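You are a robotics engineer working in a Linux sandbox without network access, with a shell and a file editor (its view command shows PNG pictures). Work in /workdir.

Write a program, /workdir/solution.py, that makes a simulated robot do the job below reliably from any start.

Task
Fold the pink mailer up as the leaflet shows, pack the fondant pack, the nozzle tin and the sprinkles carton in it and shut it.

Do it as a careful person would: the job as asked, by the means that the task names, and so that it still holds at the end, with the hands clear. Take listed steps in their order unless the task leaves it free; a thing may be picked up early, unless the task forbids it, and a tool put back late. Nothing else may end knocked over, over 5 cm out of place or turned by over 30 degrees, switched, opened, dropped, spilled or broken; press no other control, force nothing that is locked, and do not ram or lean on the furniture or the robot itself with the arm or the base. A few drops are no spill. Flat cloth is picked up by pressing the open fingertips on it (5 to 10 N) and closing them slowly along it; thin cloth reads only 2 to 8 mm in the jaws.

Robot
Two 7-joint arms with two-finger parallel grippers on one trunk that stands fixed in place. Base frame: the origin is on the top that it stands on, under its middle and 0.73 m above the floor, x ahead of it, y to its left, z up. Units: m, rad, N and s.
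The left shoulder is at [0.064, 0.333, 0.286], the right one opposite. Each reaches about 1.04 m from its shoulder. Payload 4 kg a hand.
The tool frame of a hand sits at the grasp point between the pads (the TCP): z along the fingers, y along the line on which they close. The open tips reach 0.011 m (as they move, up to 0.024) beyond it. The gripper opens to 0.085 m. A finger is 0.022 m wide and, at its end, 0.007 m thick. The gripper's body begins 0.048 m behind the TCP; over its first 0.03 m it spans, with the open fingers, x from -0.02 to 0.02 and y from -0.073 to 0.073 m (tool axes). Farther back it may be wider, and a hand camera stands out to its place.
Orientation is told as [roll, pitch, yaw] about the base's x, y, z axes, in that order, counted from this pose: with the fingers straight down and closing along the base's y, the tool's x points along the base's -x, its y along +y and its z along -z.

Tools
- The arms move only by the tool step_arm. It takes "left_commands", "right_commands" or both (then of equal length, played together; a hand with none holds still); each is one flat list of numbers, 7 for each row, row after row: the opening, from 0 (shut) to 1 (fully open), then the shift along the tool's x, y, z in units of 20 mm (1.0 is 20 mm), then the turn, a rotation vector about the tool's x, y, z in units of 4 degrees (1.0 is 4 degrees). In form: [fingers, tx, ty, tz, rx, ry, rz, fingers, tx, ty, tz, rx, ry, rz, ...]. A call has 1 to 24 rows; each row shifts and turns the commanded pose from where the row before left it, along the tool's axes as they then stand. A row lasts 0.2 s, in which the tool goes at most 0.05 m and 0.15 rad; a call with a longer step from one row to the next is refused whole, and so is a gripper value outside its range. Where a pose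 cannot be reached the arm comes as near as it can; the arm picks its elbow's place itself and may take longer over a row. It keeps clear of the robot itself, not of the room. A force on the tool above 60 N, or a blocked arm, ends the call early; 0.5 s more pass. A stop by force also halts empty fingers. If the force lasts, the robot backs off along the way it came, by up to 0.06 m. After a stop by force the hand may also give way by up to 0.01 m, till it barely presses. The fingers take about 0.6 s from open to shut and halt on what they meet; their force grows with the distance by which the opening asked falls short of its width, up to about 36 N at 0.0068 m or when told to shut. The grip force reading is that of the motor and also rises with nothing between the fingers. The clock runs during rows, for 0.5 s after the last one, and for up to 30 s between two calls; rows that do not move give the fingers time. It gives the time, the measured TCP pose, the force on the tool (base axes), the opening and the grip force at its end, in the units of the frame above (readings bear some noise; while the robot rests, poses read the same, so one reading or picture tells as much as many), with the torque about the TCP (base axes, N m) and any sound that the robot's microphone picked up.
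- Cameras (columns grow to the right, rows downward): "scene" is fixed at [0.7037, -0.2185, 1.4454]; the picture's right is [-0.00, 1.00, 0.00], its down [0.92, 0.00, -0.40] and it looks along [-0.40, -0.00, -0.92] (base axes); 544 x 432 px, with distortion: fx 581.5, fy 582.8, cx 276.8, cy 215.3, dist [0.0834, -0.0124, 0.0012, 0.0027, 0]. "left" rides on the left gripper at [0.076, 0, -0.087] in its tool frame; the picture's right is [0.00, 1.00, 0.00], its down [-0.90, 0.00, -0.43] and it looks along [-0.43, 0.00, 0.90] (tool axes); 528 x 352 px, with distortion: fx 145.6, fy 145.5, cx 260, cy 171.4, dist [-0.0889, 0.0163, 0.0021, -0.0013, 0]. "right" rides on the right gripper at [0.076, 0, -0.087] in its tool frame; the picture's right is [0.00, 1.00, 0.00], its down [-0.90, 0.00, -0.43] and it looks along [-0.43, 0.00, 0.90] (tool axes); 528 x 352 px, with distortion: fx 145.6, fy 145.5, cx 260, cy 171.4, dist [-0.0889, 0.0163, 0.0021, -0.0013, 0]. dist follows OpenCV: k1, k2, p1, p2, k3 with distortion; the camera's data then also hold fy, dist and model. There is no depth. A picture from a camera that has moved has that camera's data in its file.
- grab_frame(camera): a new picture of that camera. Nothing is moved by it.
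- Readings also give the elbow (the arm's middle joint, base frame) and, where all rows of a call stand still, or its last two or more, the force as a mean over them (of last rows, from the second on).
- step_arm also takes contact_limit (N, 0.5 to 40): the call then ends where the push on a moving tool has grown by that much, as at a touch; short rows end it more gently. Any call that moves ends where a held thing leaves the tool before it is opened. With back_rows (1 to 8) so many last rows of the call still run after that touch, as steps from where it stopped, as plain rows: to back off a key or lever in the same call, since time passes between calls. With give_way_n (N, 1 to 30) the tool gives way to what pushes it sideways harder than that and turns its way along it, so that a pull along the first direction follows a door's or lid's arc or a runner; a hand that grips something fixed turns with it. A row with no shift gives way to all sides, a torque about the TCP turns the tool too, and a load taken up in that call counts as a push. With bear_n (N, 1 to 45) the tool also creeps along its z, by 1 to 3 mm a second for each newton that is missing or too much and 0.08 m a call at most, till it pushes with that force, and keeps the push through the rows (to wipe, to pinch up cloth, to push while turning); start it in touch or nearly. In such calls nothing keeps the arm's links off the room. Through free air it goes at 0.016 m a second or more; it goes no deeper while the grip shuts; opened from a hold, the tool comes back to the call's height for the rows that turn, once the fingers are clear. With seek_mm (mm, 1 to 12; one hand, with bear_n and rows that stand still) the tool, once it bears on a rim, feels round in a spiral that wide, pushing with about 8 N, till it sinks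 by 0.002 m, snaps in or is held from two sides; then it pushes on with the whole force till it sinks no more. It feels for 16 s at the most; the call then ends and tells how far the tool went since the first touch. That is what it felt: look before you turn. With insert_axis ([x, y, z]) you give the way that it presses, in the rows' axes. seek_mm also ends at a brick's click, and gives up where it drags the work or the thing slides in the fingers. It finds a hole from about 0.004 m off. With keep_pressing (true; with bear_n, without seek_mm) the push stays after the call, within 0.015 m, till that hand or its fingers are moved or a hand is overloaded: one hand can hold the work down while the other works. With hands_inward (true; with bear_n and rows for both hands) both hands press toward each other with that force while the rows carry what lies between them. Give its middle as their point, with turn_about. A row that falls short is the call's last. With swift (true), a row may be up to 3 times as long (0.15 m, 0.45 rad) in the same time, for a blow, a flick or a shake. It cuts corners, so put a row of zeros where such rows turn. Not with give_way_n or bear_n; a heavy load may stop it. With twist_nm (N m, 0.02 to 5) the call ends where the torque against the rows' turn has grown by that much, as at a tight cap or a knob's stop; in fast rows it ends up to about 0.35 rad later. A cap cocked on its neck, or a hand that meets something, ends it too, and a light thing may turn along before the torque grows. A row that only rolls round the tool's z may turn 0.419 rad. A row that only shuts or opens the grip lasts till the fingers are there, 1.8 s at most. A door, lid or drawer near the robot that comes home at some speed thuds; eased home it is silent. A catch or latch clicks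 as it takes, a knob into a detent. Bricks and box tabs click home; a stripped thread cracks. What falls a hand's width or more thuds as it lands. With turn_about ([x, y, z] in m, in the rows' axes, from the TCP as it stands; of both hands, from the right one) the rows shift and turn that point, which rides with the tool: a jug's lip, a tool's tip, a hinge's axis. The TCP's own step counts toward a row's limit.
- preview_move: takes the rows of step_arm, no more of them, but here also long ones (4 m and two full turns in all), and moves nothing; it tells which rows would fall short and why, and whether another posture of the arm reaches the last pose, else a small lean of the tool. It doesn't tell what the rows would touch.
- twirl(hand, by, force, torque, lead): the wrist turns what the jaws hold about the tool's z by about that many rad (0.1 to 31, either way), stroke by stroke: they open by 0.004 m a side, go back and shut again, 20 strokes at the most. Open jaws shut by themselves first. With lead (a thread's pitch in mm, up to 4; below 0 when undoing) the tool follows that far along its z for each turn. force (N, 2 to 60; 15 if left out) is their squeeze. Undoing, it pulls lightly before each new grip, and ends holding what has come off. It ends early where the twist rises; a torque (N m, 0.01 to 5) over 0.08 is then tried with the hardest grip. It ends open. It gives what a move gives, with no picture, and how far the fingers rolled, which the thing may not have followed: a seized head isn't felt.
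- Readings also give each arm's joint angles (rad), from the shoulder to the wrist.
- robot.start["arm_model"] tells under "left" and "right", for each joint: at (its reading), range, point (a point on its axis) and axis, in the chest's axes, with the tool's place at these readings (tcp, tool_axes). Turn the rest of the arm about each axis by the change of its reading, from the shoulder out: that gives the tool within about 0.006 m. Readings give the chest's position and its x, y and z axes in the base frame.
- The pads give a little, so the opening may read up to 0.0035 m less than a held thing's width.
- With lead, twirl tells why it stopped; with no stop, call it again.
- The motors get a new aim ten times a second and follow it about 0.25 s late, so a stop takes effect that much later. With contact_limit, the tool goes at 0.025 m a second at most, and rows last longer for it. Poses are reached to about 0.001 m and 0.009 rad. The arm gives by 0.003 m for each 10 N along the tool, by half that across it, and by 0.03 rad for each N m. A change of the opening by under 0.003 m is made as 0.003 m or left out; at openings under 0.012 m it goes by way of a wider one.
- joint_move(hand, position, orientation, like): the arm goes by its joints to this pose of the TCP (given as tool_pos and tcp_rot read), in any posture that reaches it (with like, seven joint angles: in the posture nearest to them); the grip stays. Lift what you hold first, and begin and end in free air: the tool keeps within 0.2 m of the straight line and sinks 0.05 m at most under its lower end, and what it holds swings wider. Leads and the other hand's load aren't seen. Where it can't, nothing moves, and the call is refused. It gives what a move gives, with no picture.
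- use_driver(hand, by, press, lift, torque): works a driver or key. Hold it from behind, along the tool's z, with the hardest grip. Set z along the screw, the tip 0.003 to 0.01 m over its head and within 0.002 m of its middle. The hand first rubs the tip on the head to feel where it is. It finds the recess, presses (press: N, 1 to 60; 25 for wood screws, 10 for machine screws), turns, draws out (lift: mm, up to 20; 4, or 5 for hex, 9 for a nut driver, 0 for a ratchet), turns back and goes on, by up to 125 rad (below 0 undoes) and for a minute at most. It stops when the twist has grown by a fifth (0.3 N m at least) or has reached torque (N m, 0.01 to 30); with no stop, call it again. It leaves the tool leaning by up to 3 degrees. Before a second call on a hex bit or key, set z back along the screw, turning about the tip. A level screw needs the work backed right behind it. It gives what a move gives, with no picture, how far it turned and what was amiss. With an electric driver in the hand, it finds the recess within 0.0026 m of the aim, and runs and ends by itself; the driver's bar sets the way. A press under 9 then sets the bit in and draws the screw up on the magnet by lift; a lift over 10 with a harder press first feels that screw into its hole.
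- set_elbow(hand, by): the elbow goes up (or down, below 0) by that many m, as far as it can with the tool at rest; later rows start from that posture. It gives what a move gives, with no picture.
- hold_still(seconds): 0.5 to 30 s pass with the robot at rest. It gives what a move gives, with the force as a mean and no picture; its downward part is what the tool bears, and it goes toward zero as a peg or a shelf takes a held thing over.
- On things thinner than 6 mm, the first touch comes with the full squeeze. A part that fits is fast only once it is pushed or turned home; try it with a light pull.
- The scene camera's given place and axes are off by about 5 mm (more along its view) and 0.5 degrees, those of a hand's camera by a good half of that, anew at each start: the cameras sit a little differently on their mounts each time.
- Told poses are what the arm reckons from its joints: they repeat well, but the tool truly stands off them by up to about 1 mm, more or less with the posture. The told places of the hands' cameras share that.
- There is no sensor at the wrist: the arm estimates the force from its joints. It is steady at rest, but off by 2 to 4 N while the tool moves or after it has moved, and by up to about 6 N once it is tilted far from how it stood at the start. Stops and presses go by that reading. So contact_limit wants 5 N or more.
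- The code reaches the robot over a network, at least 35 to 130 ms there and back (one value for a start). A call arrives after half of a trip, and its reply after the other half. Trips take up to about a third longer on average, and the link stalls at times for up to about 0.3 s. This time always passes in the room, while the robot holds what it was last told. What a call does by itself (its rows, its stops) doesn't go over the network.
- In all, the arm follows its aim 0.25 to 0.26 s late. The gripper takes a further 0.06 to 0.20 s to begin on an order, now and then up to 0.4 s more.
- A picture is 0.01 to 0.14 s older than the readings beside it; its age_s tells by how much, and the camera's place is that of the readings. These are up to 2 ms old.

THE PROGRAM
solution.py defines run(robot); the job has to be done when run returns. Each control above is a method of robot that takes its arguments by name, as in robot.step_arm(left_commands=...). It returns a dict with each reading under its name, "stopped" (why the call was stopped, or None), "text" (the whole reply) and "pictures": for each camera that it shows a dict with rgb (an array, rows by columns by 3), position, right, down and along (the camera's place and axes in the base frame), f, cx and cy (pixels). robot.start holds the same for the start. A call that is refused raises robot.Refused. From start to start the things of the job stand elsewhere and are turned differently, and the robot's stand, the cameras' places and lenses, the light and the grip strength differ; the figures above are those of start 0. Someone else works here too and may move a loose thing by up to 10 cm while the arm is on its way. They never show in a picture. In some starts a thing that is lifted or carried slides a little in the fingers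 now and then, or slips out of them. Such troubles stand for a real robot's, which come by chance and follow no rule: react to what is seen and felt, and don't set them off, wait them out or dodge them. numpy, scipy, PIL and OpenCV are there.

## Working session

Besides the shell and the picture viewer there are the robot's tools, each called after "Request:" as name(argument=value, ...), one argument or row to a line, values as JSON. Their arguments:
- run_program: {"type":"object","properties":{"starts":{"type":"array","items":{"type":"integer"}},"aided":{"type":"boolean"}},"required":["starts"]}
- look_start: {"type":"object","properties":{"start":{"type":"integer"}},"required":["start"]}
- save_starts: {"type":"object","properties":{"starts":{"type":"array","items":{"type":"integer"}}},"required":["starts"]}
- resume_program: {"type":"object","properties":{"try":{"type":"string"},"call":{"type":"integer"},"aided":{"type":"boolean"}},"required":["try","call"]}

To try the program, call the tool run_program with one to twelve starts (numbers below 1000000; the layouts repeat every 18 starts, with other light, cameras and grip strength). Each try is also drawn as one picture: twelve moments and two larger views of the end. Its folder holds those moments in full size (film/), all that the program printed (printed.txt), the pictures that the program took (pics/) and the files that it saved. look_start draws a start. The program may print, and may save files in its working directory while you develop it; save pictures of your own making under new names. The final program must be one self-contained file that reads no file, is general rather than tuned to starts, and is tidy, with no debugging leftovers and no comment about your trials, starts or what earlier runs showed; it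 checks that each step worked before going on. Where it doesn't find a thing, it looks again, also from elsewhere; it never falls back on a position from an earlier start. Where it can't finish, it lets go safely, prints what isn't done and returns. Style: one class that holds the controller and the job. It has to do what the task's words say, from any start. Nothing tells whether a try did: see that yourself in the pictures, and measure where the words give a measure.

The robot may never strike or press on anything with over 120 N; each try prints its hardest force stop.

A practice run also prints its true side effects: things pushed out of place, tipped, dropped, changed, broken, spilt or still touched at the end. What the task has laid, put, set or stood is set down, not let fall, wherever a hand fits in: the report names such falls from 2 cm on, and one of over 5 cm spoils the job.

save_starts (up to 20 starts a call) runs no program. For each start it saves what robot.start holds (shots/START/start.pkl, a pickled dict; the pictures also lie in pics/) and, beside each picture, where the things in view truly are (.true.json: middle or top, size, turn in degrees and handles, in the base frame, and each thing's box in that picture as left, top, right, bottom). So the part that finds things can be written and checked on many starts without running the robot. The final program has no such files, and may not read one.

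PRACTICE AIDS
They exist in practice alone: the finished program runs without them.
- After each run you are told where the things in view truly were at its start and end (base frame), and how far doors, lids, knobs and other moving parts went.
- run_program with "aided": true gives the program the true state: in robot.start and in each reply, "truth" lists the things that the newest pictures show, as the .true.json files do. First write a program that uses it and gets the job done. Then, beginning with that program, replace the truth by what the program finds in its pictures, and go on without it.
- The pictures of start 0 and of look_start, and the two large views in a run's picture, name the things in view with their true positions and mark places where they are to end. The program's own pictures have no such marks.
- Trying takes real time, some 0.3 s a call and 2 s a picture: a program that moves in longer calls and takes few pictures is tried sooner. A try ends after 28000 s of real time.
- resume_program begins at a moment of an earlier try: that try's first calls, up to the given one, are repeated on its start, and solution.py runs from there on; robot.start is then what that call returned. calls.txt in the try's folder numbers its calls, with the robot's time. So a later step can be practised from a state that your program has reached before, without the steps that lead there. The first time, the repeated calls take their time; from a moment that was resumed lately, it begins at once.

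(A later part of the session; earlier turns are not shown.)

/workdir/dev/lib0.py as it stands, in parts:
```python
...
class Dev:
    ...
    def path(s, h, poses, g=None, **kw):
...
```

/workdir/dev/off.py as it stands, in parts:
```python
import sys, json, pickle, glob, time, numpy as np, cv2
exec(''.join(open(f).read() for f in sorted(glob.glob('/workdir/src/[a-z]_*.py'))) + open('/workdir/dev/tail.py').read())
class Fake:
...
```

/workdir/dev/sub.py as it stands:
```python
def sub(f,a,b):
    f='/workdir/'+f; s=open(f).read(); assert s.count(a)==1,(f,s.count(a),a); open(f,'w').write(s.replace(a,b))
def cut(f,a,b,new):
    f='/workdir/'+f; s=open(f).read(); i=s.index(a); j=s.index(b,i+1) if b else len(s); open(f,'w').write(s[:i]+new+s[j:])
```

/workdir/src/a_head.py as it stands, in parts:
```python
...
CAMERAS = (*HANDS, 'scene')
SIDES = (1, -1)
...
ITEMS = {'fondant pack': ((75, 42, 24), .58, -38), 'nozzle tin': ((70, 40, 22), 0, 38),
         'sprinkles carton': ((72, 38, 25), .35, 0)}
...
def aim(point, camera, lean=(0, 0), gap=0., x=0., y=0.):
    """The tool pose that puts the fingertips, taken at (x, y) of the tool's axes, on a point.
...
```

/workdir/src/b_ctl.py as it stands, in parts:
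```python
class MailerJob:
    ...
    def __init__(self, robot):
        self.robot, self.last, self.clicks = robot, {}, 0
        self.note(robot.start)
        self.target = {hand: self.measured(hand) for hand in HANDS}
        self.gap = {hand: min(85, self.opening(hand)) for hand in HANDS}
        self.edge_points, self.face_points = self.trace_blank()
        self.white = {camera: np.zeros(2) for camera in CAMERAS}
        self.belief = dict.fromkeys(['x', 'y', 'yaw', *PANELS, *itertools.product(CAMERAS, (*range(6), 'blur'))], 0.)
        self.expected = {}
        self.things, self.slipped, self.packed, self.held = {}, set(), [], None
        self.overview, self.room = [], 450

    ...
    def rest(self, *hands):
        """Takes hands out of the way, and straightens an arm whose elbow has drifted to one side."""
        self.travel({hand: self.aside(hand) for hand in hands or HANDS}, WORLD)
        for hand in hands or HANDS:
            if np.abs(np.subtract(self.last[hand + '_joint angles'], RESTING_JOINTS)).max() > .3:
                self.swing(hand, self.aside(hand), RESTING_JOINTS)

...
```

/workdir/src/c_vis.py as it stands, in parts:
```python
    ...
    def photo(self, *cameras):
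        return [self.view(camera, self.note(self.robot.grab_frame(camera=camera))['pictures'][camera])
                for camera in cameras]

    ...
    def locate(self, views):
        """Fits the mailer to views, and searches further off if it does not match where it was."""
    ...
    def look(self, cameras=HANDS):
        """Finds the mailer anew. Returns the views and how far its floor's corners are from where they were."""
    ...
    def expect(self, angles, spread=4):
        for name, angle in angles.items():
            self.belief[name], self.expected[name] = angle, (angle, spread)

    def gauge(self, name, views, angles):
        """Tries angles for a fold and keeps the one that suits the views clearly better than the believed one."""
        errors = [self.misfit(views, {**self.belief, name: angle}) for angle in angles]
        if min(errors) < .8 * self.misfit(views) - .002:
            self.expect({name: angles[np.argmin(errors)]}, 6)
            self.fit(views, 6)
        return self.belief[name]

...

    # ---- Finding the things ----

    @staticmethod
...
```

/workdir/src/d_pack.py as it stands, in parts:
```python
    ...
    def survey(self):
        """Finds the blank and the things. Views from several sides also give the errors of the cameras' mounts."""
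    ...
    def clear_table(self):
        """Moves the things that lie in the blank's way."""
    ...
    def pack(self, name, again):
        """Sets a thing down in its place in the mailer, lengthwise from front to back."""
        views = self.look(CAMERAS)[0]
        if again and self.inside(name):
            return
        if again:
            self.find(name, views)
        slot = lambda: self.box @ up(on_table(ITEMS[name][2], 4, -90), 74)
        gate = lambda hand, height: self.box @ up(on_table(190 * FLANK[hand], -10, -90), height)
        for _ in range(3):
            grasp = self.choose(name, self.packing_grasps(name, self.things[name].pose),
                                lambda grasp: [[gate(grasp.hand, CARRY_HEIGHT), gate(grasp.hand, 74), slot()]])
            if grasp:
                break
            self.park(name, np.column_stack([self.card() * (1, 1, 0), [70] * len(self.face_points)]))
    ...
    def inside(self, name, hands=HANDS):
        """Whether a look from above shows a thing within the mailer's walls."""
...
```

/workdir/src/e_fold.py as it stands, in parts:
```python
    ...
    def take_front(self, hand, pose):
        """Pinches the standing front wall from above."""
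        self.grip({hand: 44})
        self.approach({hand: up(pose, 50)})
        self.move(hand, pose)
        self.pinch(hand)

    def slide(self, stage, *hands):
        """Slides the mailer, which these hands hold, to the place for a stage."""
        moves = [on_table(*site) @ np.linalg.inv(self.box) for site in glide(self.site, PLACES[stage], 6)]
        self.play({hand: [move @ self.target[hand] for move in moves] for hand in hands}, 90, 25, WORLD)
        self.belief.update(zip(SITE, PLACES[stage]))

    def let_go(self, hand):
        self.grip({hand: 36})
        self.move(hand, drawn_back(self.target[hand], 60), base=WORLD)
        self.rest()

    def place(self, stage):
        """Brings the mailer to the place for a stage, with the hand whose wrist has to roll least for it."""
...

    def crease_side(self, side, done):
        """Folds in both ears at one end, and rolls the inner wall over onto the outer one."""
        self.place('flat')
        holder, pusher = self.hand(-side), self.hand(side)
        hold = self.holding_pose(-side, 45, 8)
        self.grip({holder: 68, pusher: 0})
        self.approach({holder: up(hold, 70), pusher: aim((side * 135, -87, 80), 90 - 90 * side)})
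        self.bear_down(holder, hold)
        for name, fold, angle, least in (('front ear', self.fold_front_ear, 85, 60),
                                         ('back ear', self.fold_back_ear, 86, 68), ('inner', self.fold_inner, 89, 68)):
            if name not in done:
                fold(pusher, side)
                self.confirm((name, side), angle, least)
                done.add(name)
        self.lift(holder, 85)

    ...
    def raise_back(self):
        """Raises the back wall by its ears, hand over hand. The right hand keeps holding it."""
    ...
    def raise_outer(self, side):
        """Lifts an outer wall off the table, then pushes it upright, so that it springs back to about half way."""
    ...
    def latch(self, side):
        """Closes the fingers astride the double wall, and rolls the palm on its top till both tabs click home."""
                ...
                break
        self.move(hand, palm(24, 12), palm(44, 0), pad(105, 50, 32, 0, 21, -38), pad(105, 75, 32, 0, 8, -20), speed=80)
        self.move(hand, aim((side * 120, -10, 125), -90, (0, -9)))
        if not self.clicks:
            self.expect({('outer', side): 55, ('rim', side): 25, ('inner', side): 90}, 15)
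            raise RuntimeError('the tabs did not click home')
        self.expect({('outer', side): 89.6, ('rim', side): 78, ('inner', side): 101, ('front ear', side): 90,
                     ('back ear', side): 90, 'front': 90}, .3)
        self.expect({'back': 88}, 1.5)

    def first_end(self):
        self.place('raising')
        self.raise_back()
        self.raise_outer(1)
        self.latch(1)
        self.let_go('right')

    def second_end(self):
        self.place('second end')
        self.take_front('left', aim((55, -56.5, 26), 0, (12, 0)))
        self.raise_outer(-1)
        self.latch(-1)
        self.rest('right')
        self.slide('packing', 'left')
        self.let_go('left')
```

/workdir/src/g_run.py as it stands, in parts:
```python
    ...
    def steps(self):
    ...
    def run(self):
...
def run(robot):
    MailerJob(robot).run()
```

```bash
cd /workdir && cat src/f_shut.py src/g_run.py src/build.sh dev/mk.py dev/tail.py
```

```text
    # ---- Shutting ----

    @staticmethod
    def on_lid(tilt, off=0., along=75, u=0):
        """Open fingertips on the lid's outer face."""
        return aim(carry(lid_frame(tilt), (u, 1.5 + off, along)), 90, (0, -12), 70, x=-11)

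    @staticmethod
    def at_tuck(tilt, bend, along=30, off=0., u=68):
        """A level hand that reaches in from the right, with its fingers flat to the bent tuck flap."""
        flap = lid_frame(tilt) @ frame((0, 0, 109.7)) @ turn(X, bend)
        return flap @ frame((-u - 24, off, along)) @ turn(Y, 90)

    @staticmethod
    def beside(side):
        return aim((side * 150, -40, 200), 90 - 90 * side, (0, -8))

    def lower_lid(self):
        """Folds both wings in and tips the lid till they are between the walls, then sets its crease."""
        def wing(side, fold, tilt):
            return (lid_frame(tilt) @ turn(Z, -side * fold, np.array([side * 92., 0, 0]))
                    @ aim((side * 124, 0, 67), 90 - 90 * side, (-side * 3, 0)))

        def both(poses):
            return {self.hand(side): poses(side) for side in SIDES}

        def leave(side):
            hand, pose = self.hand(side), drawn_back(wing(side, 94, 40), 36)
            self.grip({hand: 40})
            self.move(hand, pose, frame((side * 55, 0, 0)) @ pose, self.beside(side))

        self.place('packing')
        self.grip(dict.fromkeys(HANDS, 36))
        self.approach(both(lambda side: drawn_back(wing(side, 0, 2), 55)))
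        self.play(both(lambda side: [wing(side, 0, 2)]))
        self.pinch(*HANDS)
        self.play(both(lambda side: [wing(side, fold, 2) for fold in np.linspace(0, 94, 9)[1:]]))
        stations = list(zip(glide(self.site, PLACES['shutting'], 6), np.linspace(2, 40, 7)[1:]))
        self.play(both(lambda side: [on_table(*site) @ wing(side, 94, tilt) for site, tilt in stations]), base=WORLD,
                  spin=18)
        self.belief.update(zip(SITE, PLACES['shutting']))
        self.expect({'back': 91.3}, 1)
        self.expect({'lid': 40, ('wing', 1): 87, ('wing', -1): 87})
        on = lambda tilt, off=0: self.on_lid(tilt, off, u=25)
        leave(1)
        self.grip({'left': 70})
        self.travel({'left': up(on(40, 10), 70)})
        self.raise_elbow('left')
        self.move('left', on(40, 10))
        self.move('left', on(40), speed=50)
        leave(-1)
        self.move('left', on(50), on(62), on(70), on(78), speed=80)
        self.wait(3)
        self.move('left', on(68), on(58), on(50), speed=60)
        self.move('left', on(46, 15), up(on(46, 15), 40))
        self.confirm('lid', 55, 42)

    def tuck_in(self):
        """Creases the tuck flap, pushes it in behind the front wall and presses the lid down."""
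        tilt = self.belief['lid']
        pinch = lambda bend, u=68: self.at_tuck(tilt, bend, u=u)
        face = lambda lid, bend, off=0, u=68: self.at_tuck(lid, bend, 18, 8.5 + off, u)
        stop = lambda off, z: aim((-30, 56.5 + off + .268 * (59 - z), z), 90, (0, -15), 70, x=-11)
        self.grip({'left': 70, 'right': 50})
        self.travel({'right': self.beside(-1), 'left': stop(25, 165)})
        self.swing('right', self.box @ pinch(0, 160), TUCKING_JOINTS)
        self.move('left', stop(25, 135), stop(14, 44))
        self.move('left', stop(0, 44), speed=60)
        self.move('right', pinch(0))
        self.pinch('right')
        self.move('right', *map(pinch, np.linspace(0, 90, 8)))
        self.wait(3)
        self.move('right', pinch(70), pinch(50))
        self.grip({'right': 40})
        self.move('right', pinch(50, 108), face(tilt, 48, 16, 108))
        self.grip({'right': 0})
        self.move('right', face(tilt, 48, 16))
        self.move('right', *(face(tilt, bend) for bend in (56, 68, 82, 98, 116)), speed=80)
        self.move('right', face(60, 116), face(66, 114), face(71, 108), face(72, 98), speed=60)
        self.move('right', face(70, 90, 6), face(70, 90, 6, 150))
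        top = lambda angle, off=0: self.on_lid(angle, off, 85)
        self.move('left', stop(14, 44), stop(40, 125), top(62, 15))
        self.move('left', top(70), top(80), top(91), speed=80)
        self.wait(4)
        self.move('left', top(84), speed=15)
        self.lift('left', 100)
        self.move('right', pinch(20, 180), spin=42)
        self.swing('right', self.box @ self.beside(-1), RESTING_JOINTS)
        self.rest()
        self.expect({'tuck': 89}, 1)
        self.confirm('lid', 89, 82)

    # ---- The job ----

    def attempt(self, what, step, tries=3):
        """Runs a step. After a mishap the hands withdraw and the step begins again."""
        for count in range(tries):
            try:
                return step(count > 0)
            except (RuntimeError, self.robot.Refused) as trouble:
                print(f'Trouble while {what}: {trouble}.')
                self.withdraw()
        raise RuntimeError(f'{what} keeps failing')

    def steps(self):
        def on_mailer(action, *arguments):
            def step(again):
                if again:
                    self.look(CAMERAS)
                action(*arguments)
            return step

        return [('looking for the mailer and the things', lambda again: self.survey()),
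                ('clearing the table', lambda again: self.clear_table()),
                ('folding the front wall', on_mailer(self.fold_front)),
                *(('creasing the ears and inner wall of an end', on_mailer(self.crease_side, side, set()))
                  for side in SIDES),
                ('locking the first end', on_mailer(self.first_end)),
                ('locking the second end', on_mailer(self.second_end)),
                *((f'packing the {name}', lambda again, name=name: self.pack(name, again)) for name in ITEMS),
                ('lowering the lid', on_mailer(self.lower_lid)),
                ('tucking the lid in', on_mailer(self.tuck_in))]

    def run(self):
        steps = self.steps()
        try:
            while steps:
                self.attempt(*steps[0])
                steps.pop(0)
            print('The mailer is folded, packed and shut.')
        except (RuntimeError, self.robot.Refused) as trouble:
            print(f'Stopped: {trouble}. Not done: ' + '; '.join(what for what, _ in steps) + '.')
            self.grip({hand: max(self.gap[hand], 50) for hand in HANDS})


def run(robot):
    MailerJob(robot).run()
#!/bin/bash
# usage: build.sh [dev tail files...]
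cd /workdir
cat src/[a-z]_*.py > solution.py
for f in "$@"; do cat $f >> solution.py; done
python3 -m py_compile solution.py && python3 -m pyflakes solution.py 2>/dev/null; wc -l solution.py
#!/usr/bin/env python3
# usage: mk.py [run step] [until=N] [extra.py]  -> builds solution.py with the dev tail
import sys, zlib, base64, pickle, subprocess
a=sys.argv[1:]; extra=[x for x in a if x.endswith('.py')]; until=[x for x in a if '=' in x]; a=[x for x in a if x not in extra+until]
subprocess.run(['/workdir/src/build.sh','dev/tail.py',*extra])
with open('/workdir/solution.py','a') as f:
    for x in until:
        k,v=x.split('='); f.write(f'{k.upper()} = {v.split(",") if k=="watch" else v}\n')
    if a:
        raw=open(f'/workdir/runs/{a[0]}/state{int(a[1]):02d}.pkl','rb').read(); print('resume at call',pickle.loads(raw)[1])
        f.write(f'STATE = {base64.b85encode(zlib.compress(raw,9))!r}\n')


import pickle, time, sys, zlib, base64, copy
np.set_printoptions(precision=1, suppress=True, linewidth=220)
TRUE = {'front': 'front wall', 'back': 'back wall', 'lid': 'lid', 'tuck': 'tuck flap'}
for k, s in ((1, 'right'), (-1, 'left')):
    TRUE.update({(a, k): f'{s} {b}' for a, b in (('front ear', 'front ear'), ('back ear', 'back ear'), ('outer', 'outer wall'), ('rim', 'wall top'), ('inner', 'inner wall'), ('wing', 'lid wing'))})
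short = lambda n: n if isinstance(n, str) else ''.join(w[:2] for w in n[0].split()) + '+-'[n[1] < 0]
STATE = None; UNTIL = None; WATCH = (); SILL = False
def log(*a):
    with open('log.txt', 'a') as f: print(*a, file=f)
def where():
    f = sys._getframe(1); out = []
    while f:
        n = f.f_code.co_name
        if n not in ('send', 'play', 'move', 'note', 'where', 'attempt', 'step', 'run', '<lambda>', '<listcomp>', 'call', 'report'): out.append(f'{n}:{f.f_lineno}' if len(out) == 0 else n)
        if n == 'attempt': break
        f = f.f_back
    return '<'.join(out[:3])
class Count:
    def __init__(s, robot): s.robot = robot; s.start = robot.start; s.Refused = robot.Refused; s.n = 0
    def __getattr__(s, name):
        def call(**k):
            s.n += 1; return getattr(s.robot, name)(**k)
        return call
class Dev(MailerJob):
    keep = True; said = {}; quiet = False
    def __init__(s, robot):
        s.T = {}; s.fresh = set(); s.dump = []; s.shots = 0; s.sill = {}; super().__init__(Count(robot))
    def note(s, rep):
        for t in rep.get('truth') or []: s.T[t['name']] = t; s.fresh.add(t['name'])
        ex = [l for l in rep.get('text', '').split('\n') if l and not l.startswith(('left_', 'right_', 'chest', 'time', 'left joints', 'right joints', 'stops so far'))]
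        r = super().note(rep)
        if s.quiet: return r
        if not rep.get('pictures') and hasattr(s, 'belief'):
            out = f"   c{s.robot.n} t{rep.get('time', 0):.0f} {where().rsplit('<', 1)[0]}"
            for h in HANDS:
                P = s.measured(h); key = (tuple(P[:3, 3].round()), round(s.opening(h)))
                if s.said.get(h) != key or abs(np.array(s.last[h + '_ft_force'])).max() > 6:
                    out += f" |{h[0].upper()} {carry(np.linalg.inv(s.box), P[:3, 3] + tip_reach(min(85, s.opening(h))) * P[:3, 2]).round().astype(int)} g{s.opening(h):.0f} F{np.round(s.box[:3, :3].T @ s.last[h + '_ft_force']).astype(int)}"
                s.said[h] = key
                E = 1000 * np.array(s.last[h + '_elbow']); W = (P @ WRIST)[:3]
                A = np.array([(*p, 50) for a, b in ((SHOULDER[h], E), (E, W), (W, W + 200 * P[:3, 2])) for p in np.linspace(a, b, 8)]); A = np.vstack([A, hand_balls(P, 40)])
                c = (np.hypot(np.maximum(467 - A[:, 0], 0), np.maximum(np.abs(A[:, 2] - 382) - 28, 0)) - A[:, 3]).min(); q = np.degrees(s.last[h + '_joint angles'])
                if c < 20 and SILL or abs(q[6]) > 165: out += f" SILL{h[0]}{c:.0f} q{q.round().astype(int)}"
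            if any(w in where() for w in WATCH) and s.T:
                s.fresh = set()
                for c in HANDS:
                    if s.target[c][2, 3] < 140:
                        for t in s.robot.grab_frame(camera=c).get('truth') or []: s.T[t['name']] = t; s.fresh.add(t['name'])
                for n, k in TRUE.items():
                    if 'pink mailer ' + k in s.fresh:
                        t = s.T['pink mailer ' + k]['now']
                        if abs(t - s.said.get(('w', n), 0)) > 1: out += f' {short(n)}={t:.0f}'; s.said['w', n] = t
            log(out, (str(ex)[:230] if ex else '').replace('; the commanded pose is now the measured one', '').replace('stopped in ', ''))
        return r
    def view(s, camera, picture):
        v = super().view(camera, picture); s.shots += 1; v.n = s.shots
        if s.keep:
            pickle.dump(dict(camera=camera, picture={**picture, 'rgb': cv2.imencode('.png', np.asarray(picture['rgb'], np.uint8))[1]}, last={k: x for k, x in s.last.items() if k not in ('pictures', 'truth')}, T=s.T, belief=s.belief, expected=s.expected, white=s.white, things=s.things), open(f'view{s.shots:03d}.pkl', 'wb'))
        return v
    def true_pose(s):
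        m = s.T['pink mailer']; a = m['yaw']
        for n, k, o in (('front wall', -1, 0), ('back wall', 1, 0), ('left outer wall', 1, -90), ('right outer wall', -1, -90)):
            t = s.T.get('pink mailer ' + n)
            if t and 'pink mailer ' + n in s.fresh: b = heading(k * np.array(t['axis'])) + o; a = a + np.clip(wrap(b - a), -.5, .5) if abs(wrap(b - a)) < 3 else b; break
        return np.array([1000 * m['centre'][0], 1000 * m['centre'][1], a])
    def report(s, tag):
        b = s.site; out = f"{tag} t{s.last['time']:.0f} v{s.shots} at{b}"
        if s.T and 'pink mailer' in s.T:
            e = b - s.true_pose(); e[2] = wrap(e[2]); out += f" err{e}{'' if 'pink mailer' in s.fresh else 'OLD'}"
        for n, k in TRUE.items():
            if 'pink mailer ' + k in s.fresh or not s.T:
                t = s.T['pink mailer ' + k]['now'] if s.T else np.nan; key = (round(np.nan_to_num(t) / 3), round(s.belief[n] / 3))
                if s.said.get(n, (0, 0)) != key: out += f" {short(n)}={t:.0f}/{s.belief[n]:.0f}"
                s.said[n] = key
        s.fresh = set(); log(out)
    def thing_errors(s, names=ITEMS):
        for n, t in s.things.items():
            if n in s.T and n in names:
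                T = s.T[n]; log('  THING', n, (1000 * np.array(T['centre'])).round(), T['yaw'], 'err', np.array([*(t.pose[:2, 3] - 1000 * np.array(T['centre'][:2])), wrap(2 * (heading(t.pose[:, 0]) - T['yaw'])) / 2]), f'm{t.misfit:.2f}')
    def locate(s, views, *a, **k):
        t = time.process_time(); r = super().locate(views, *a, **k); s.quiet or s.report(f' LOOK {where()} {"".join(v.camera[0] for v in views)} d{r[0]:.1f} m{r[1]:.3f} cpu{time.process_time() - t:.1f}'); return r
    def gauge(s, name, *a, **k):
        r = super().gauge(name, *a, **k); s.quiet or log(f' GAUGE {short(name)} {r:.0f}'); return r
    def survey(s):
        super().survey(); s.report('SURVEY'); s.thing_errors()
    def fit_thing(s, name, views, place, size):
        t = super().fit_thing(name, views, place, size)
        if not s.quiet and 'pick_up' in where():
            T = s.T.get(name); log(' FIT', name, t and (t.pose[:2, 3].round(1), round(heading(t.pose[:, 0])), round(t.misfit, 2)), T and ((1000 * np.array(T['centre'])).round(), T['yaw']))
        return t
    def pick_up(s, name, g, *a, **k):
        log(f' PICK {name} at {s.things[name].pose[:2, 3]} {g.hand} angle {g.angle} lean {np.degrees(np.arcsin(-g.hold[0, 2])):.0f} cost {g.cost:.0f} for {where()}'); super().pick_up(name, g, *a, **k)
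    def withdraw(s, *a, **k):
        log('TROUBLE', repr(sys.exc_info()[1])); super().withdraw(*a, **k)
    SKIP = ('robot', 'last', 'edge_points', 'face_points', 'T', 'fresh', 'dump', 'sill')
    def checkpoint(s, i):
        d = {k: v for k, v in s.__dict__.items() if k not in s.SKIP}
        d['overview'] = [SimpleNamespace(camera=v.camera, told=v.told, f=v.f, centre=v.centre, ground=v.ground.astype(np.int8)) for v in s.overview]
        pickle.dump((i, s.robot.n, d), open(f'state{i:02d}.pkl', 'wb'))
    def steps(s):
        steps = super().steps(); first = 0
        if STATE:
            first, s.robot.n, d = pickle.loads(zlib.decompress(base64.b85decode(STATE))); s.__dict__.update(d)
        def wrapped(i, what, step):
            def call(again):
                if not again: s.checkpoint(i)
                log(f'STEP {i} {what} c{s.robot.n} t{s.last["time"]:.0f}' + ' AGAIN' * again); return step(again)
            return call
        return [(st[0], wrapped(i, *st[:2]), *st[2:]) for i, st in enumerate(steps)][first:UNTIL]
def run(robot):
    job = Dev(robot); job.run(); job.photo('scene'); job.report('END'); print('end', job.robot.n, job.last['time'])
```

```bash
cd /workdir && nproc && ls runs | tail -8 && ls runs/*043* | head -20 && cat dev/sub.py
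```

```text
2
042_start17
042_start5
043_start0
043_start13
043_start5
043_start8
044_start5
045_start0
runs/043_start0:
calls.txt
film
film.png
log.txt
pics
printed.txt
solution.py
state00.pkl
state01.pkl
state02.pkl
state03.pkl
state04.pkl
state05.pkl
state06.pkl
state07.pkl
state08.pkl
state09.pkl
state10.pkl
state11.pkl
def sub(f,a,b):
    f='/workdir/'+f; s=open(f).read(); assert s.count(a)==1,(f,s.count(a),a); open(f,'w').write(s.replace(a,b))
def cut(f,a,b,new):
    f='/workdir/'+f; s=open(f).read(); i=s.index(a); j=s.index(b,i+1) if b else len(s); open(f,'w').write(s[:i]+new+s[j:])
```

```bash
cd /workdir && ls -la runs/044_start5 runs/045_start0 | grep -v view | head -50; tail -c 400 solution.py | cut -c1-200; grep -v '^   c' runs/044_start5/log.txt | cut -c1-200 | head -40;  grep -v '^   c' runs/045_start0/log.txt | cut -c1-200 | head -40
```

```text
runs/044_start5:
total 1380
drwxr-xr-x  4 agent agent    4096 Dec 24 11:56 .
drwxr-xr-x 55 agent agent    4096 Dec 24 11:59 ..
-rw-r--r--  1 agent agent    3164 Jan  1  1970 calls.txt
drwxr-xr-x  2 agent agent    4096 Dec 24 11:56 film
-rw-r--r--  1 agent agent 1259320 Jan  1  1970 film.png
-rw-r--r--  1 agent agent    7528 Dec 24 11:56 log.txt
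drwxr-xr-x  2 agent agent    4096 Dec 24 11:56 pics
-rw-r--r--  1 agent agent    3799 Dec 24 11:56 printed.txt
-rw-r--r--  1 agent agent  115041 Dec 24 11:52 solution.py

runs/045_start0:
total 7268
drwxr-xr-x  4 agent agent    4096 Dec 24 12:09 .
drwxr-xr-x 55 agent agent    4096 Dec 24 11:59 ..
-rw-r--r--  1 agent agent    8267 Jan  1  1970 calls.txt
drwxr-xr-x  2 agent agent    4096 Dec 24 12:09 film
-rw-r--r--  1 agent agent 1211515 Jan  1  1970 film.png
-rw-r--r--  1 agent agent    5173 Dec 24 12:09 log.txt
drwxr-xr-x  2 agent agent    4096 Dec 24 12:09 pics
-rw-r--r--  1 agent agent      53 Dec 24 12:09 printed.txt
-rw-r--r--  1 agent agent  114047 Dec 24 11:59 solution.py
-rw-r--r--  1 agent agent 2878686 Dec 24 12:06 state06.pkl
Waw;}?jd+Sa5ZBO(-}a3II;#8eY~f}(Pwo74HvQrY9o7ACHsLAq)XGq{;VJS|bR^fhe5}S(<cX)^<3LB2aa`~ARz;qU+gLg>O!$how`%hgd8++qvMEjxr`m^*C!Xr^wB2~Xkvid#C$)Dwf+z7Lp2QPR;z>M-C-KCScoI+I2`KR-p2QPR;z>M-C-KCScoI+Ii6`+Sp2U-
 LOOK locate:1440<look<drag lr d0.3 m0.000 cpu0.1 t83 v16 at[169.2 112.2 -79.9] err[ 0.2 -0.8 -0.3]
 LOOK locate:1440<look<drag lr d0.3 m0.000 cpu0.1 t89 v18 at[199.4  21.  -79.6] err[ 0.4 -0.  -0. ]
 LOOK locate:1440<look<drag lr d0.3 m0.000 cpu0.2 t92 v20 at[199.   20.5 -79.6] err[ 0.  -0.5 -0. ]
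 LOOK locate:1440<look<drag lr d0.4 m0.001 cpu0.3 t98 v22 at[321.4   3.2 -81. ] err[ 0.4  0.2 -0.2]
 LOOK locate:1440<look<drag lr d0.2 m0.000 cpu0.1 t100 v24 at[320.8   3.2 -80.9] err[-0.2  0.2 -0.1]
 LOOK locate:1440<look<drag lr d0.3 m0.001 cpu0.1 t105 v26 at[303.3   1.7 -80.9] err[ 0.3 -0.3 -0. ]
 LOOK locate:1440<look<approach lr d0.2 m0.003 cpu0.1 t110 v28 at[303.8   2.4 -81. ] err[ 0.8  0.4 -0.2]
STEP 6 locking the second end c268 t420
 LOOK locate:1449<look<approach lr d0.6 m0.005 cpu0.1 t429 v70 at[231.  -49.7  90.5] err[ 1.  -0.7 -0.1] front=88/90 back=88/89 frea+=90/90 baea+=90/90 ou+=90/90 ri+=78/78 in+=102/101 frea-=85/84 baea
 LOOK locate:1449<look<approach lr d0.5 m0.000 cpu0.1 t431 v72 at[229.6 -49.6  90.6] err[-0.4 -0.6  0.1]
 LOOK locate:1449<look<approach lr d0.7 m0.001 cpu0.2 t448 v74 at[235.2 113.3  68.9] err[-0.8  0.3 -0.7] front=90/90 back=88/87
 LOOK locate:1449<look<approach lr d0.3 m0.002 cpu0.2 t456 v76 at[236.5 113.5  69.1] err[ 1.5  0.5 -0.4] in-=88/87
 LOOK locate:1449<look<confirm lrs d0.3 m0.001 cpu0.2 t472 v79 at[236.5 113.3  69.4] err[1.5 0.3 0.6] frea-=86/84 ou-=49/47 ri-=9/7
 GAUGE ou- 47
END t527 v80 at[245   0  90] err[0.  0.  0.5] back=89/88 frea-=90/90 ou-=90/90 ri-=77/78 in-=102/101
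```

```bash
cd /workdir && cat runs/044_start5/printed.txt | cut -c1-250 | head -40; cat runs/045_start0/log.txt | cut -c1-220 | tail -45
```

```text
== 7 -2 0
down tip [  24.1 -131.     0.2] F [-0.5  0.1  4.7] H [-2.6  2.5 24.7] front 0.2 [0.219, -0.012, 0.002] [0.303, 0.002, 0.002]
push tip [  24.5 -120.5   -0. ] F [-13.4  -1.    6.7] H [-2.5  2.4 24.7] front 0.1 [0.219, -0.012, 0.002] [0.303, 0.002, 0.002]
z0 tip [  25.2 -118.2    0.1] F [-8.8 -1.6  2.5] H [-1.   0.9 21.4] front -0.0 [0.221, -0.012, 0.002] [0.305, 0.002, 0.002]
z2 tip [  25.3 -118.2    1.2] F [-7.2 -0.9 -0.7] H [-1.7  1.7 22.1] front 0.8 [0.221, -0.012, 0.002] [0.305, 0.002, 0.002]
z4 tip [  25.5 -118.1    2.8] F [-8.4 -1.2 -1.5] H [-1.7  2.9 23.5] front 2.7 [0.221, -0.012, 0.003] [0.305, 0.002, 0.002]
z7 tip [  25.5 -118.     5.7] F [-9.1 -1.5 -3.5] H [-1.6  2.9 23.5] front 5.5 [0.222, -0.012, 0.004] [0.306, 0.002, 0.002]
== 12 -2 0
down tip [  24.4 -131.4   -0. ] F [-0.6 -0.9  3. ] H [-1.7  2.7 23.3] front 0.5 [0.221, -0.012, 0.002] [0.306, 0.002, 0.002]
push tip [  25.4 -115.9    0.1] F [-14.8  -0.3   5.7] H [-0.7  1.6 22.9] front 0.4 [0.223, -0.013, 0.002] [0.307, 0.002, 0.002]
z0 tip [  25.5 -115.5    0.1] F [-13.1  -0.4   1.3] H [-0.4  1.6 23. ] front 0.4 [0.224, -0.013, 0.002] [0.308, 0.002, 0.002]
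z2 tip [  25.6 -115.1    0.7] F [-10.3  -0.2  -2.2] H [-0.1  1.2 22.1] front 1.1 [0.224, -0.013, 0.002] [0.308, 0.001, 0.002]
z4 tip [  25.7 -114.6    2.2] F [-10.6  -1.7  -2.4] H [-0.3  1.2 22.1] front 2.7 [0.224, -0.013, 0.003] [0.308, 0.001, 0.002]
z7 tip [  25.9 -114.5    5.5] F [-10.7  -2.8  -2.7] H [-0.1  1.1 22.1] front 5.7 [0.225, -0.013, 0.004] [0.309, 0.002, 0.002]
== 7 -2 -6
down tip [  23.6 -131.2    0.5] F [ 0.6 -0.2  3.9] H [-0.4  1.1 22. ] front 0.5 [0.225, -0.013, 0.002] [0.309, 0.002, 0.002]
push tip [  24.6 -116.2    0.5] F [-4.5 -0.5  4.2] H [-0.3  1.1 22. ] front 0.5 [0.225, -0.013, 0.002] [0.309, 0.002, 0.002]
z0 tip [  24.6 -116.     0.6] F [-3.6 -0.5 -0.6] H [-0.4  0.9 22.1] front 0.5 [0.225, -0.013, 0.002] [0.309, 0.002, 0.002]
z2 tip [  24.4 -115.9    1.5] F [-3.4  0.1 -3.1] H [-0.3  1.1 22.1] front 1.5 [0.225, -0.013, 0.002] [0.309, 0.002, 0.002]
z4 tip [  24.6 -115.7    3.5] F [-4.5  0.3 -3.6] H [-0.4  1.  22.1] front 3.4 [0.225, -0.013, 0.003] [0.309, 0.002, 0.002]
z7 tip [  24.1 -114.5    7.5] F [-1.3  1.  -2.5] H [-0.3  1.2 22.1] front 0.7 [0.225, -0.013, 0.002] [0.309, 0.002, 0.002]
== 12 -2 -6
down tip [  24.4 -131.3    0.3] F [-0.8 -1.6  6.1] H [-0.2  1.  21.9] front 0.7 [0.225, -0.013, 0.002] [0.309, 0.002, 0.002]
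push tip [  24.5 -115.4    0.4] F [-13.   -1.5   7.4] H [-0.2  1.  22.1] front 0.6 [0.225, -0.013, 0.002] [0.309, 0.002, 0.002]
z0 tip [  24.6 -115.     0.6] F [-12.4  -0.8   2.9] H [-0.4  1.1 22. ] front 0.6 [0.225, -0.013, 0.002] [0.309, 0.002, 0.002]
z2 tip [  25.  -114.6    1.1] F [-10.9  -1.7  -0.9] H [-0.2  1.1 21.9] front 1.1 [0.225, -0.013, 0.002] [0.309, 0.001, 0.002]
z4 tip [  25.1 -114.7    3.8] F [-9.9 -0.3 -1.1] H [ 0.  1. 22.] front 3.8 [0.225, -0.013, 0.003] [0.309, 0.001, 0.002]
z7 tip [  25.3 -114.4    6.3] F [-9.4 -0.4 -2.4] H [ 0.   0.9 21.9] front 6.3 [0.225, -0.013, 0.005] [0.309, 0.001, 0.002]
== 12 -2 5
down tip [  24.1 -131.3    0.5] F [-2.8 -2.8  7.8] H [ 0.1  0.9 21.9] front 0.4 [0.225, -0.013, 0.002] [0.309, 0.001, 0.002]
push tip [  24.1 -114.2    0. ] F [-14.6   1.6   7.6] H [ 0.   1.  21.9] front 0.3 [0.225, -0.013, 0.002] [0.309, 0.001, 0.002]
z0 tip [  24.1 -113.9    0.1] F [-13.5   1.9   2.6] H [-0.1  0.9 21.9] front 0.4 [0.225, -0.013, 0.002] [0.309, 0.001, 0.002]
z2 tip [  25.1 -113.3    0.3] F [-12.    1.6  -2. ] H [-0.1  0.5 20.8] front 0.5 [0.226, -0.014, 0.002] [0.31, 0.001, 0.002]
z4 tip [  24.8 -113.4    1.9] F [-10.5   2.   -2.9] H [-0.1  0.4 20.7] front 2.0 [0.226, -0.014, 0.003] [0.31, 0.001, 0.002]
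z7 tip [  25.3 -113.2    5.5] F [-9.9  0.9 -1.9] H [-0.1  0.5 20.8] front 5.3 [0.226, -0.014, 0.004] [0.31, 0.001, 0.002]
   c290 t456 travel:302<approach |R [-186   10   92] g0 F[0 1 0] 
 LOOK locate:1449<look<approach lr d0.3 m0.002 cpu0.2 t456 v76 at[236.5 113.5  69.1] err[ 1.5  0.5 -0.4] in-=88/87
   c293 t458 raise_outer:1164 |R [-186   10   13] g0 F[1 0 2] 
   c294 t460 raise_outer:1165 |L [ 57 -56  27] g3 F[ 6 -1  2] |R [-172   10    4] g0 F[-7  1  2] 
   c295 t461 raise_outer:1166 |L [ 56 -56  27] g3 F[ 5 -1  1] |R [-149   10   48] g0 F[-7  3  4] 
   c296 t464 wait:263<raise_outer |R [-148   10   48] g0 F[-6  3  4] 
   c297 t465 raise_outer:1169 |L [ 54 -55  26] g3 F[0 1 1] |R [-179    9   73] g0 F[ 0  2 -1] 
   c298 t467 raise_outer:1170 |L [ 55 -56  27] g3 F[7 0 2] |R [-113    9   39] g0 F[-6  1 -3] 
   c299 t470 wait:263<raise_outer |L [ 55 -56  27] g3 F[7 0 2] 
   c300 t472 raise_outer:1172 |L [ 54 -56  26] g3 F[0 1 1] |R [-165    9   98] g0 F[ 0  1 -1] 
 LOOK locate:1449<look<confirm lrs d0.3 m0.001 cpu0.2 t472 v79 at[236.5 113.3  69.4] err[1.5 0.3 0.6] frea-=86/84 ou-=49/47 ri-=9/7
 GAUGE ou- 47
   c304 t474 grip:255<latch |R [-166    8  110] g85 F[ 0  1 -1] front=90 baea+=90 ou+=90 ri+=77 in+=102 frea-=86 baea-=86 ou-=49 ri-=9 in-=88 
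   c307 t476 latch:1188 |R [-112    9   49] g85 F[0 2 0] 
   c310 t478 latch:1190 |L [ 54 -56  27] g3 F[4 1 2] |R [-62   8  67] g85 F[-3  1 -1] back=88 frea-=90 ou-=90 
   c313 t480 latch:1191 |L [ 55 -56  26] g3 F[1 0 2] |R [-87  10  40] g31 F[-2  1  1] ri-=12 in-=123 ['row 7 (right hand): the held thing left the tool']
   c316 t482 latch:1191 |R [-89   7  36] g31 F[-1  1  0] ou-=89 in-=127 
   c319 t484 latch:1193 |R [-89  20  41] g31 F[-2  0 -1] in-=129 
   c322 t486 raise_elbow:268<latch ['right hand out of reach, approached as far as the arm can: row 1']
   c325 t488 latch:1195 |L [ 53 -55  26] g3 F[-5  1  2] |R [-102   29   34] g20 F[7 0 5] ou-=91 ri-=45 in-=127 
   c328 t490 latch:1200 |R [-103   29   28] g20 F[ 7 -1  7] ri-=49 in-=125 
   c331 t491 latch:1200 |R [-102   29   25] g19 F[ 4 -2 20] ri-=70 in-=106 
   c334 t492 latch:1200 |R [-102   28   23] g19 F[ 1 -3 35] 
   c337 t493 latch:1205 |R [-102   28   23] g20 F[ 3 -1 38] 
   c340 t494 wait:263<latch |R [-102   28   23] g20 F[ 3 -1 38] 
   c343 t496 latch:1205 |R [-103   28   24] g21 F[ 3  0 40] 
   c346 t497 wait:263<latch |R [-103   28   24] g20 F[ 4  0 40] in-=108 
   c349 t498 latch:1205 |R [-104   28   24] g21 F[ 4  1 37] in-=110 
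   c352 t500 wait:263<latch |R [-104   28   24] g21 F[ 4  1 36] 
   c355 t501 latch:1205 |L [ 53 -55  26] g3 F[-4  0  2] |R [-106   28   23] g21 F[ 5  1 40] front=88 ri-=74 in-=106 
   c358 t502 wait:263<latch |R [-106   28   23] g22 F[ 6  1 40] ri-=77 in-=103 
   c361 t504 latch:1205 |R [-105   28   23] g24 F[ 9  2 36] ri-=80 in-=100 ['heard: click, click']
   c364 t506 wait:263<latch |R [-106   28   23] g25 F[ 7  2 35] 
   c367 t507 latch:1207 |L [ 55 -56  27] g3 F[0 1 1] |R [-100   30   43] g19 F[-1 -1 -1] front=90 back=89 ri-=77 in-=102 ['row 4 (right hand): the held thing left the tool']
   c370 t508 latch:1207 |R [-100   30   44] g19 F[-1 -1 -2] 
   c373 t510 latch:1207 |R [-100   30   80] g19 F[-2 -1 -2] 
   c376 t512 latch:1208 |R [-120  -10  125] g19 F[-1  1  0] 
   c379 t516 travel:302<rest |R [-354 -292  170] g19 F[1 2 0] 
   c380 t518 rest:316 
   c381 t521 slide:1059 |L [-32 -82  27] g3 F[0 1 2] 
   c382 t522 grip:255<let_go |L [ 55 -57  28] g36 F[1 1 1] 
   c383 t523 let_go:1064 |L [ 68 -56  87] g36 F[1 0 2] 
   c384 t525 travel:302<rest |L [ 322 -140  171] g36 F[0 1 2] |R [-320 -141  169] g19 F[-1  1  0] 
   c385 t527 rest:316<let_go 
END t527 v80 at[245   0  90] err[0.  0.  0.5] back=89/88 frea-=90/90 ou-=90/90 ri-=77/78 in-=102/101
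```

```bash
cd /workdir && cat > /tmp/e.py <<'EOF'
import sys; sys.path.insert(0,'/workdir/dev')
from sub import *
sub('src/c_vis.py', '''    # ---- Finding the things ----
''', '''    def review(self, folds):
        """Finds the mailer again after a mishap, in which these folds may have sprung back."""
        views = self.photo(*CAMERAS)
        for _ in range(2):
            for name in folds:
                self.gauge(name, views, range(0, 96, 8))
            self.locate(views)

    # ---- Finding the things ----
''')
cut('src/g_run.py', '    def steps(self):', '    def run(self):', '''    def steps(self):
        def folding(folds, action, *arguments):
            def step(again):
                if again:
                    self.review(folds)
                action(*arguments)
            return step

        return [('looking for the mailer and the things', lambda again: self.survey()),
                ('clearing the table', lambda again: self.clear_table()),
                ('folding the front wall', folding(['front'], self.fold_front)),
                *(('creasing the ears and inner wall of an end', folding([], self.crease_side, side)) for side in SIDES),
                ('locking the first end', folding(['back', ('outer', 1)], self.first_end)),
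                ('locking the second end', folding([('outer', -1)], self.second_end)),
                *((f'packing the {name}', lambda again, name=name: self.pack(name, again)) for name in ITEMS),
                ('lowering the lid', folding(['lid'], self.lower_lid)),
                ('tucking the lid in', folding(['lid', 'tuck'], self.tuck_in))]

''')
sub('src/b_ctl.py', "self.expected = {}\n", "self.expected, self.done = {}, set()\n")
sub('src/e_fold.py', "def crease_side(self, side, done):", "def crease_side(self, side):")
sub('src/e_fold.py', "if name not in done:", "if (name, side) not in self.done:")
sub('src/e_fold.py', "done.add(name)", "self.done.add((name, side))")
cut('src/e_fold.py', "    def first_end(self):", None, '''    def first_end(self):
        if ('rim', 1) not in self.done:
            self.place('raising')
            self.raise_back()
            self.raise_outer(1)
            self.latch(1)
            self.let_go('right')

    def second_end(self):
        if ('rim', -1) not in self.done:
            self.place('second end')
            self.take_front('left', aim((55, -56.5, 26), 0, (12, 0)))
            self.raise_outer(-1)
            self.latch(-1)
            self.rest('right')
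            self.slide('packing', 'left')
            self.let_go('left')
''')
sub('src/e_fold.py', "        self.expect({'back': 88}, 1.5)\n", "        self.expect({'back': 88}, 1.5)\n        self.done.add(('rim', side))\n")
sub('src/d_pack.py', '''        views = self.look(CAMERAS)[0]
        if again and self.inside(name):
            return
''', '''        views = self.look(CAMERAS)[0]
        self.place('packing')
        if again and self.inside(name):
            return
''')
EOF
python3 /tmp/e.py && dev/mk.py sill=True && grep -n "TROUBLE\|not where" -B3 runs/043_start13/log.txt | cut -c1-220 | head -20; grep -i "someone\|moved" runs/043_start13/printed.txt runs/043_start13/calls.txt | head
```

```text
1514 solution.py
15-   c19 t38 grip:255<pick_up<pick_up |L [491  78 175] g66 F[-1 -1  0] |R [ -63 -243  181] g85 F[ 0 -1  0] 
16-   c20 t42 pick_up:815<pick_up<park |L [292  83  65] g66 F[0 0 1] 
17- FIT nozzle tin (array([273.5, 154.4]), 137, np.float64(3.31)) (array([261., 239.,  11.]), -19.0)
18:TROUBLE RuntimeError('the nozzle tin is not where it was')
--
200-   c222 t339 raise_outer:1172<first_end |L [169   9  95] g0 F[0 0 1] SILLl145 q[-12  32 -67 133  30  36 -76] |R [-101   35   23] g3 F[0 0 7] 
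201- LOOK locate:1440<look<confirm lrs d0.3 m0.015 cpu0.3 t339 v64 at[238.7 -55.1  85. ] err[-1.3  1.9  0.1] ou+=13/20 ri+=59/13 in+=68/94 baea-=95/89
202- GAUGE ou+ 20
203:TROUBLE RuntimeError("the fold ('outer', 1) rests at 20 degrees")
--
262-   c287 t436 latch:1191<first_end |L [82  8 57] g43 F[-8  0 44] |R [-103   37   22] g3 F[-2 -4  5] 
263-   c288 t438 latch:1193<first_end |L [82  7 61] g44 F[13 -2 45] SILLl7 q[ 40  42   1 104 -26  63 -21] 
264-   c289 t440 latch:1195<first_end |L [87 18 67] g30 F[ 2 -1 12] SILLl-19 q[ 34  53  -2  94 -27  79 -19] |R [-103   40   22] g3 F[-2  0  1] ['stopped in row 7 (left hand): the force on the tool passed its limit at 69 
265:TROUBLE RuntimeError('stopped in row 7 (left hand): the force on the tool passed its limit at 69 N (the readings are from after the stop); the commanded pose is now the measured one')
--
273-STEP 5 locking the first end c296 t456 AGAIN
274- LOOK locate:1440<look lrs d1.2 m0.284 cpu0.6 t456 v82 at[229.3 -62.6  89.1] err[-0.7 -0.6  0.2] front=69/71 back=44/86 frea+=88/85 baea+=77/89 ou+=55/34 ri+=45/12 in+=51/91 frea-=86/85 baea-=86/89 ri-=9/10
275- LOOK locate:1440<look lrs d1.2 m0.284 cpu0.5 t456 v82 at[229.3 -62.6  89.1] err[-0.7 -0.6  0.1]OLD
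276:TROUBLE RuntimeError('the mailer cannot be made out')
```

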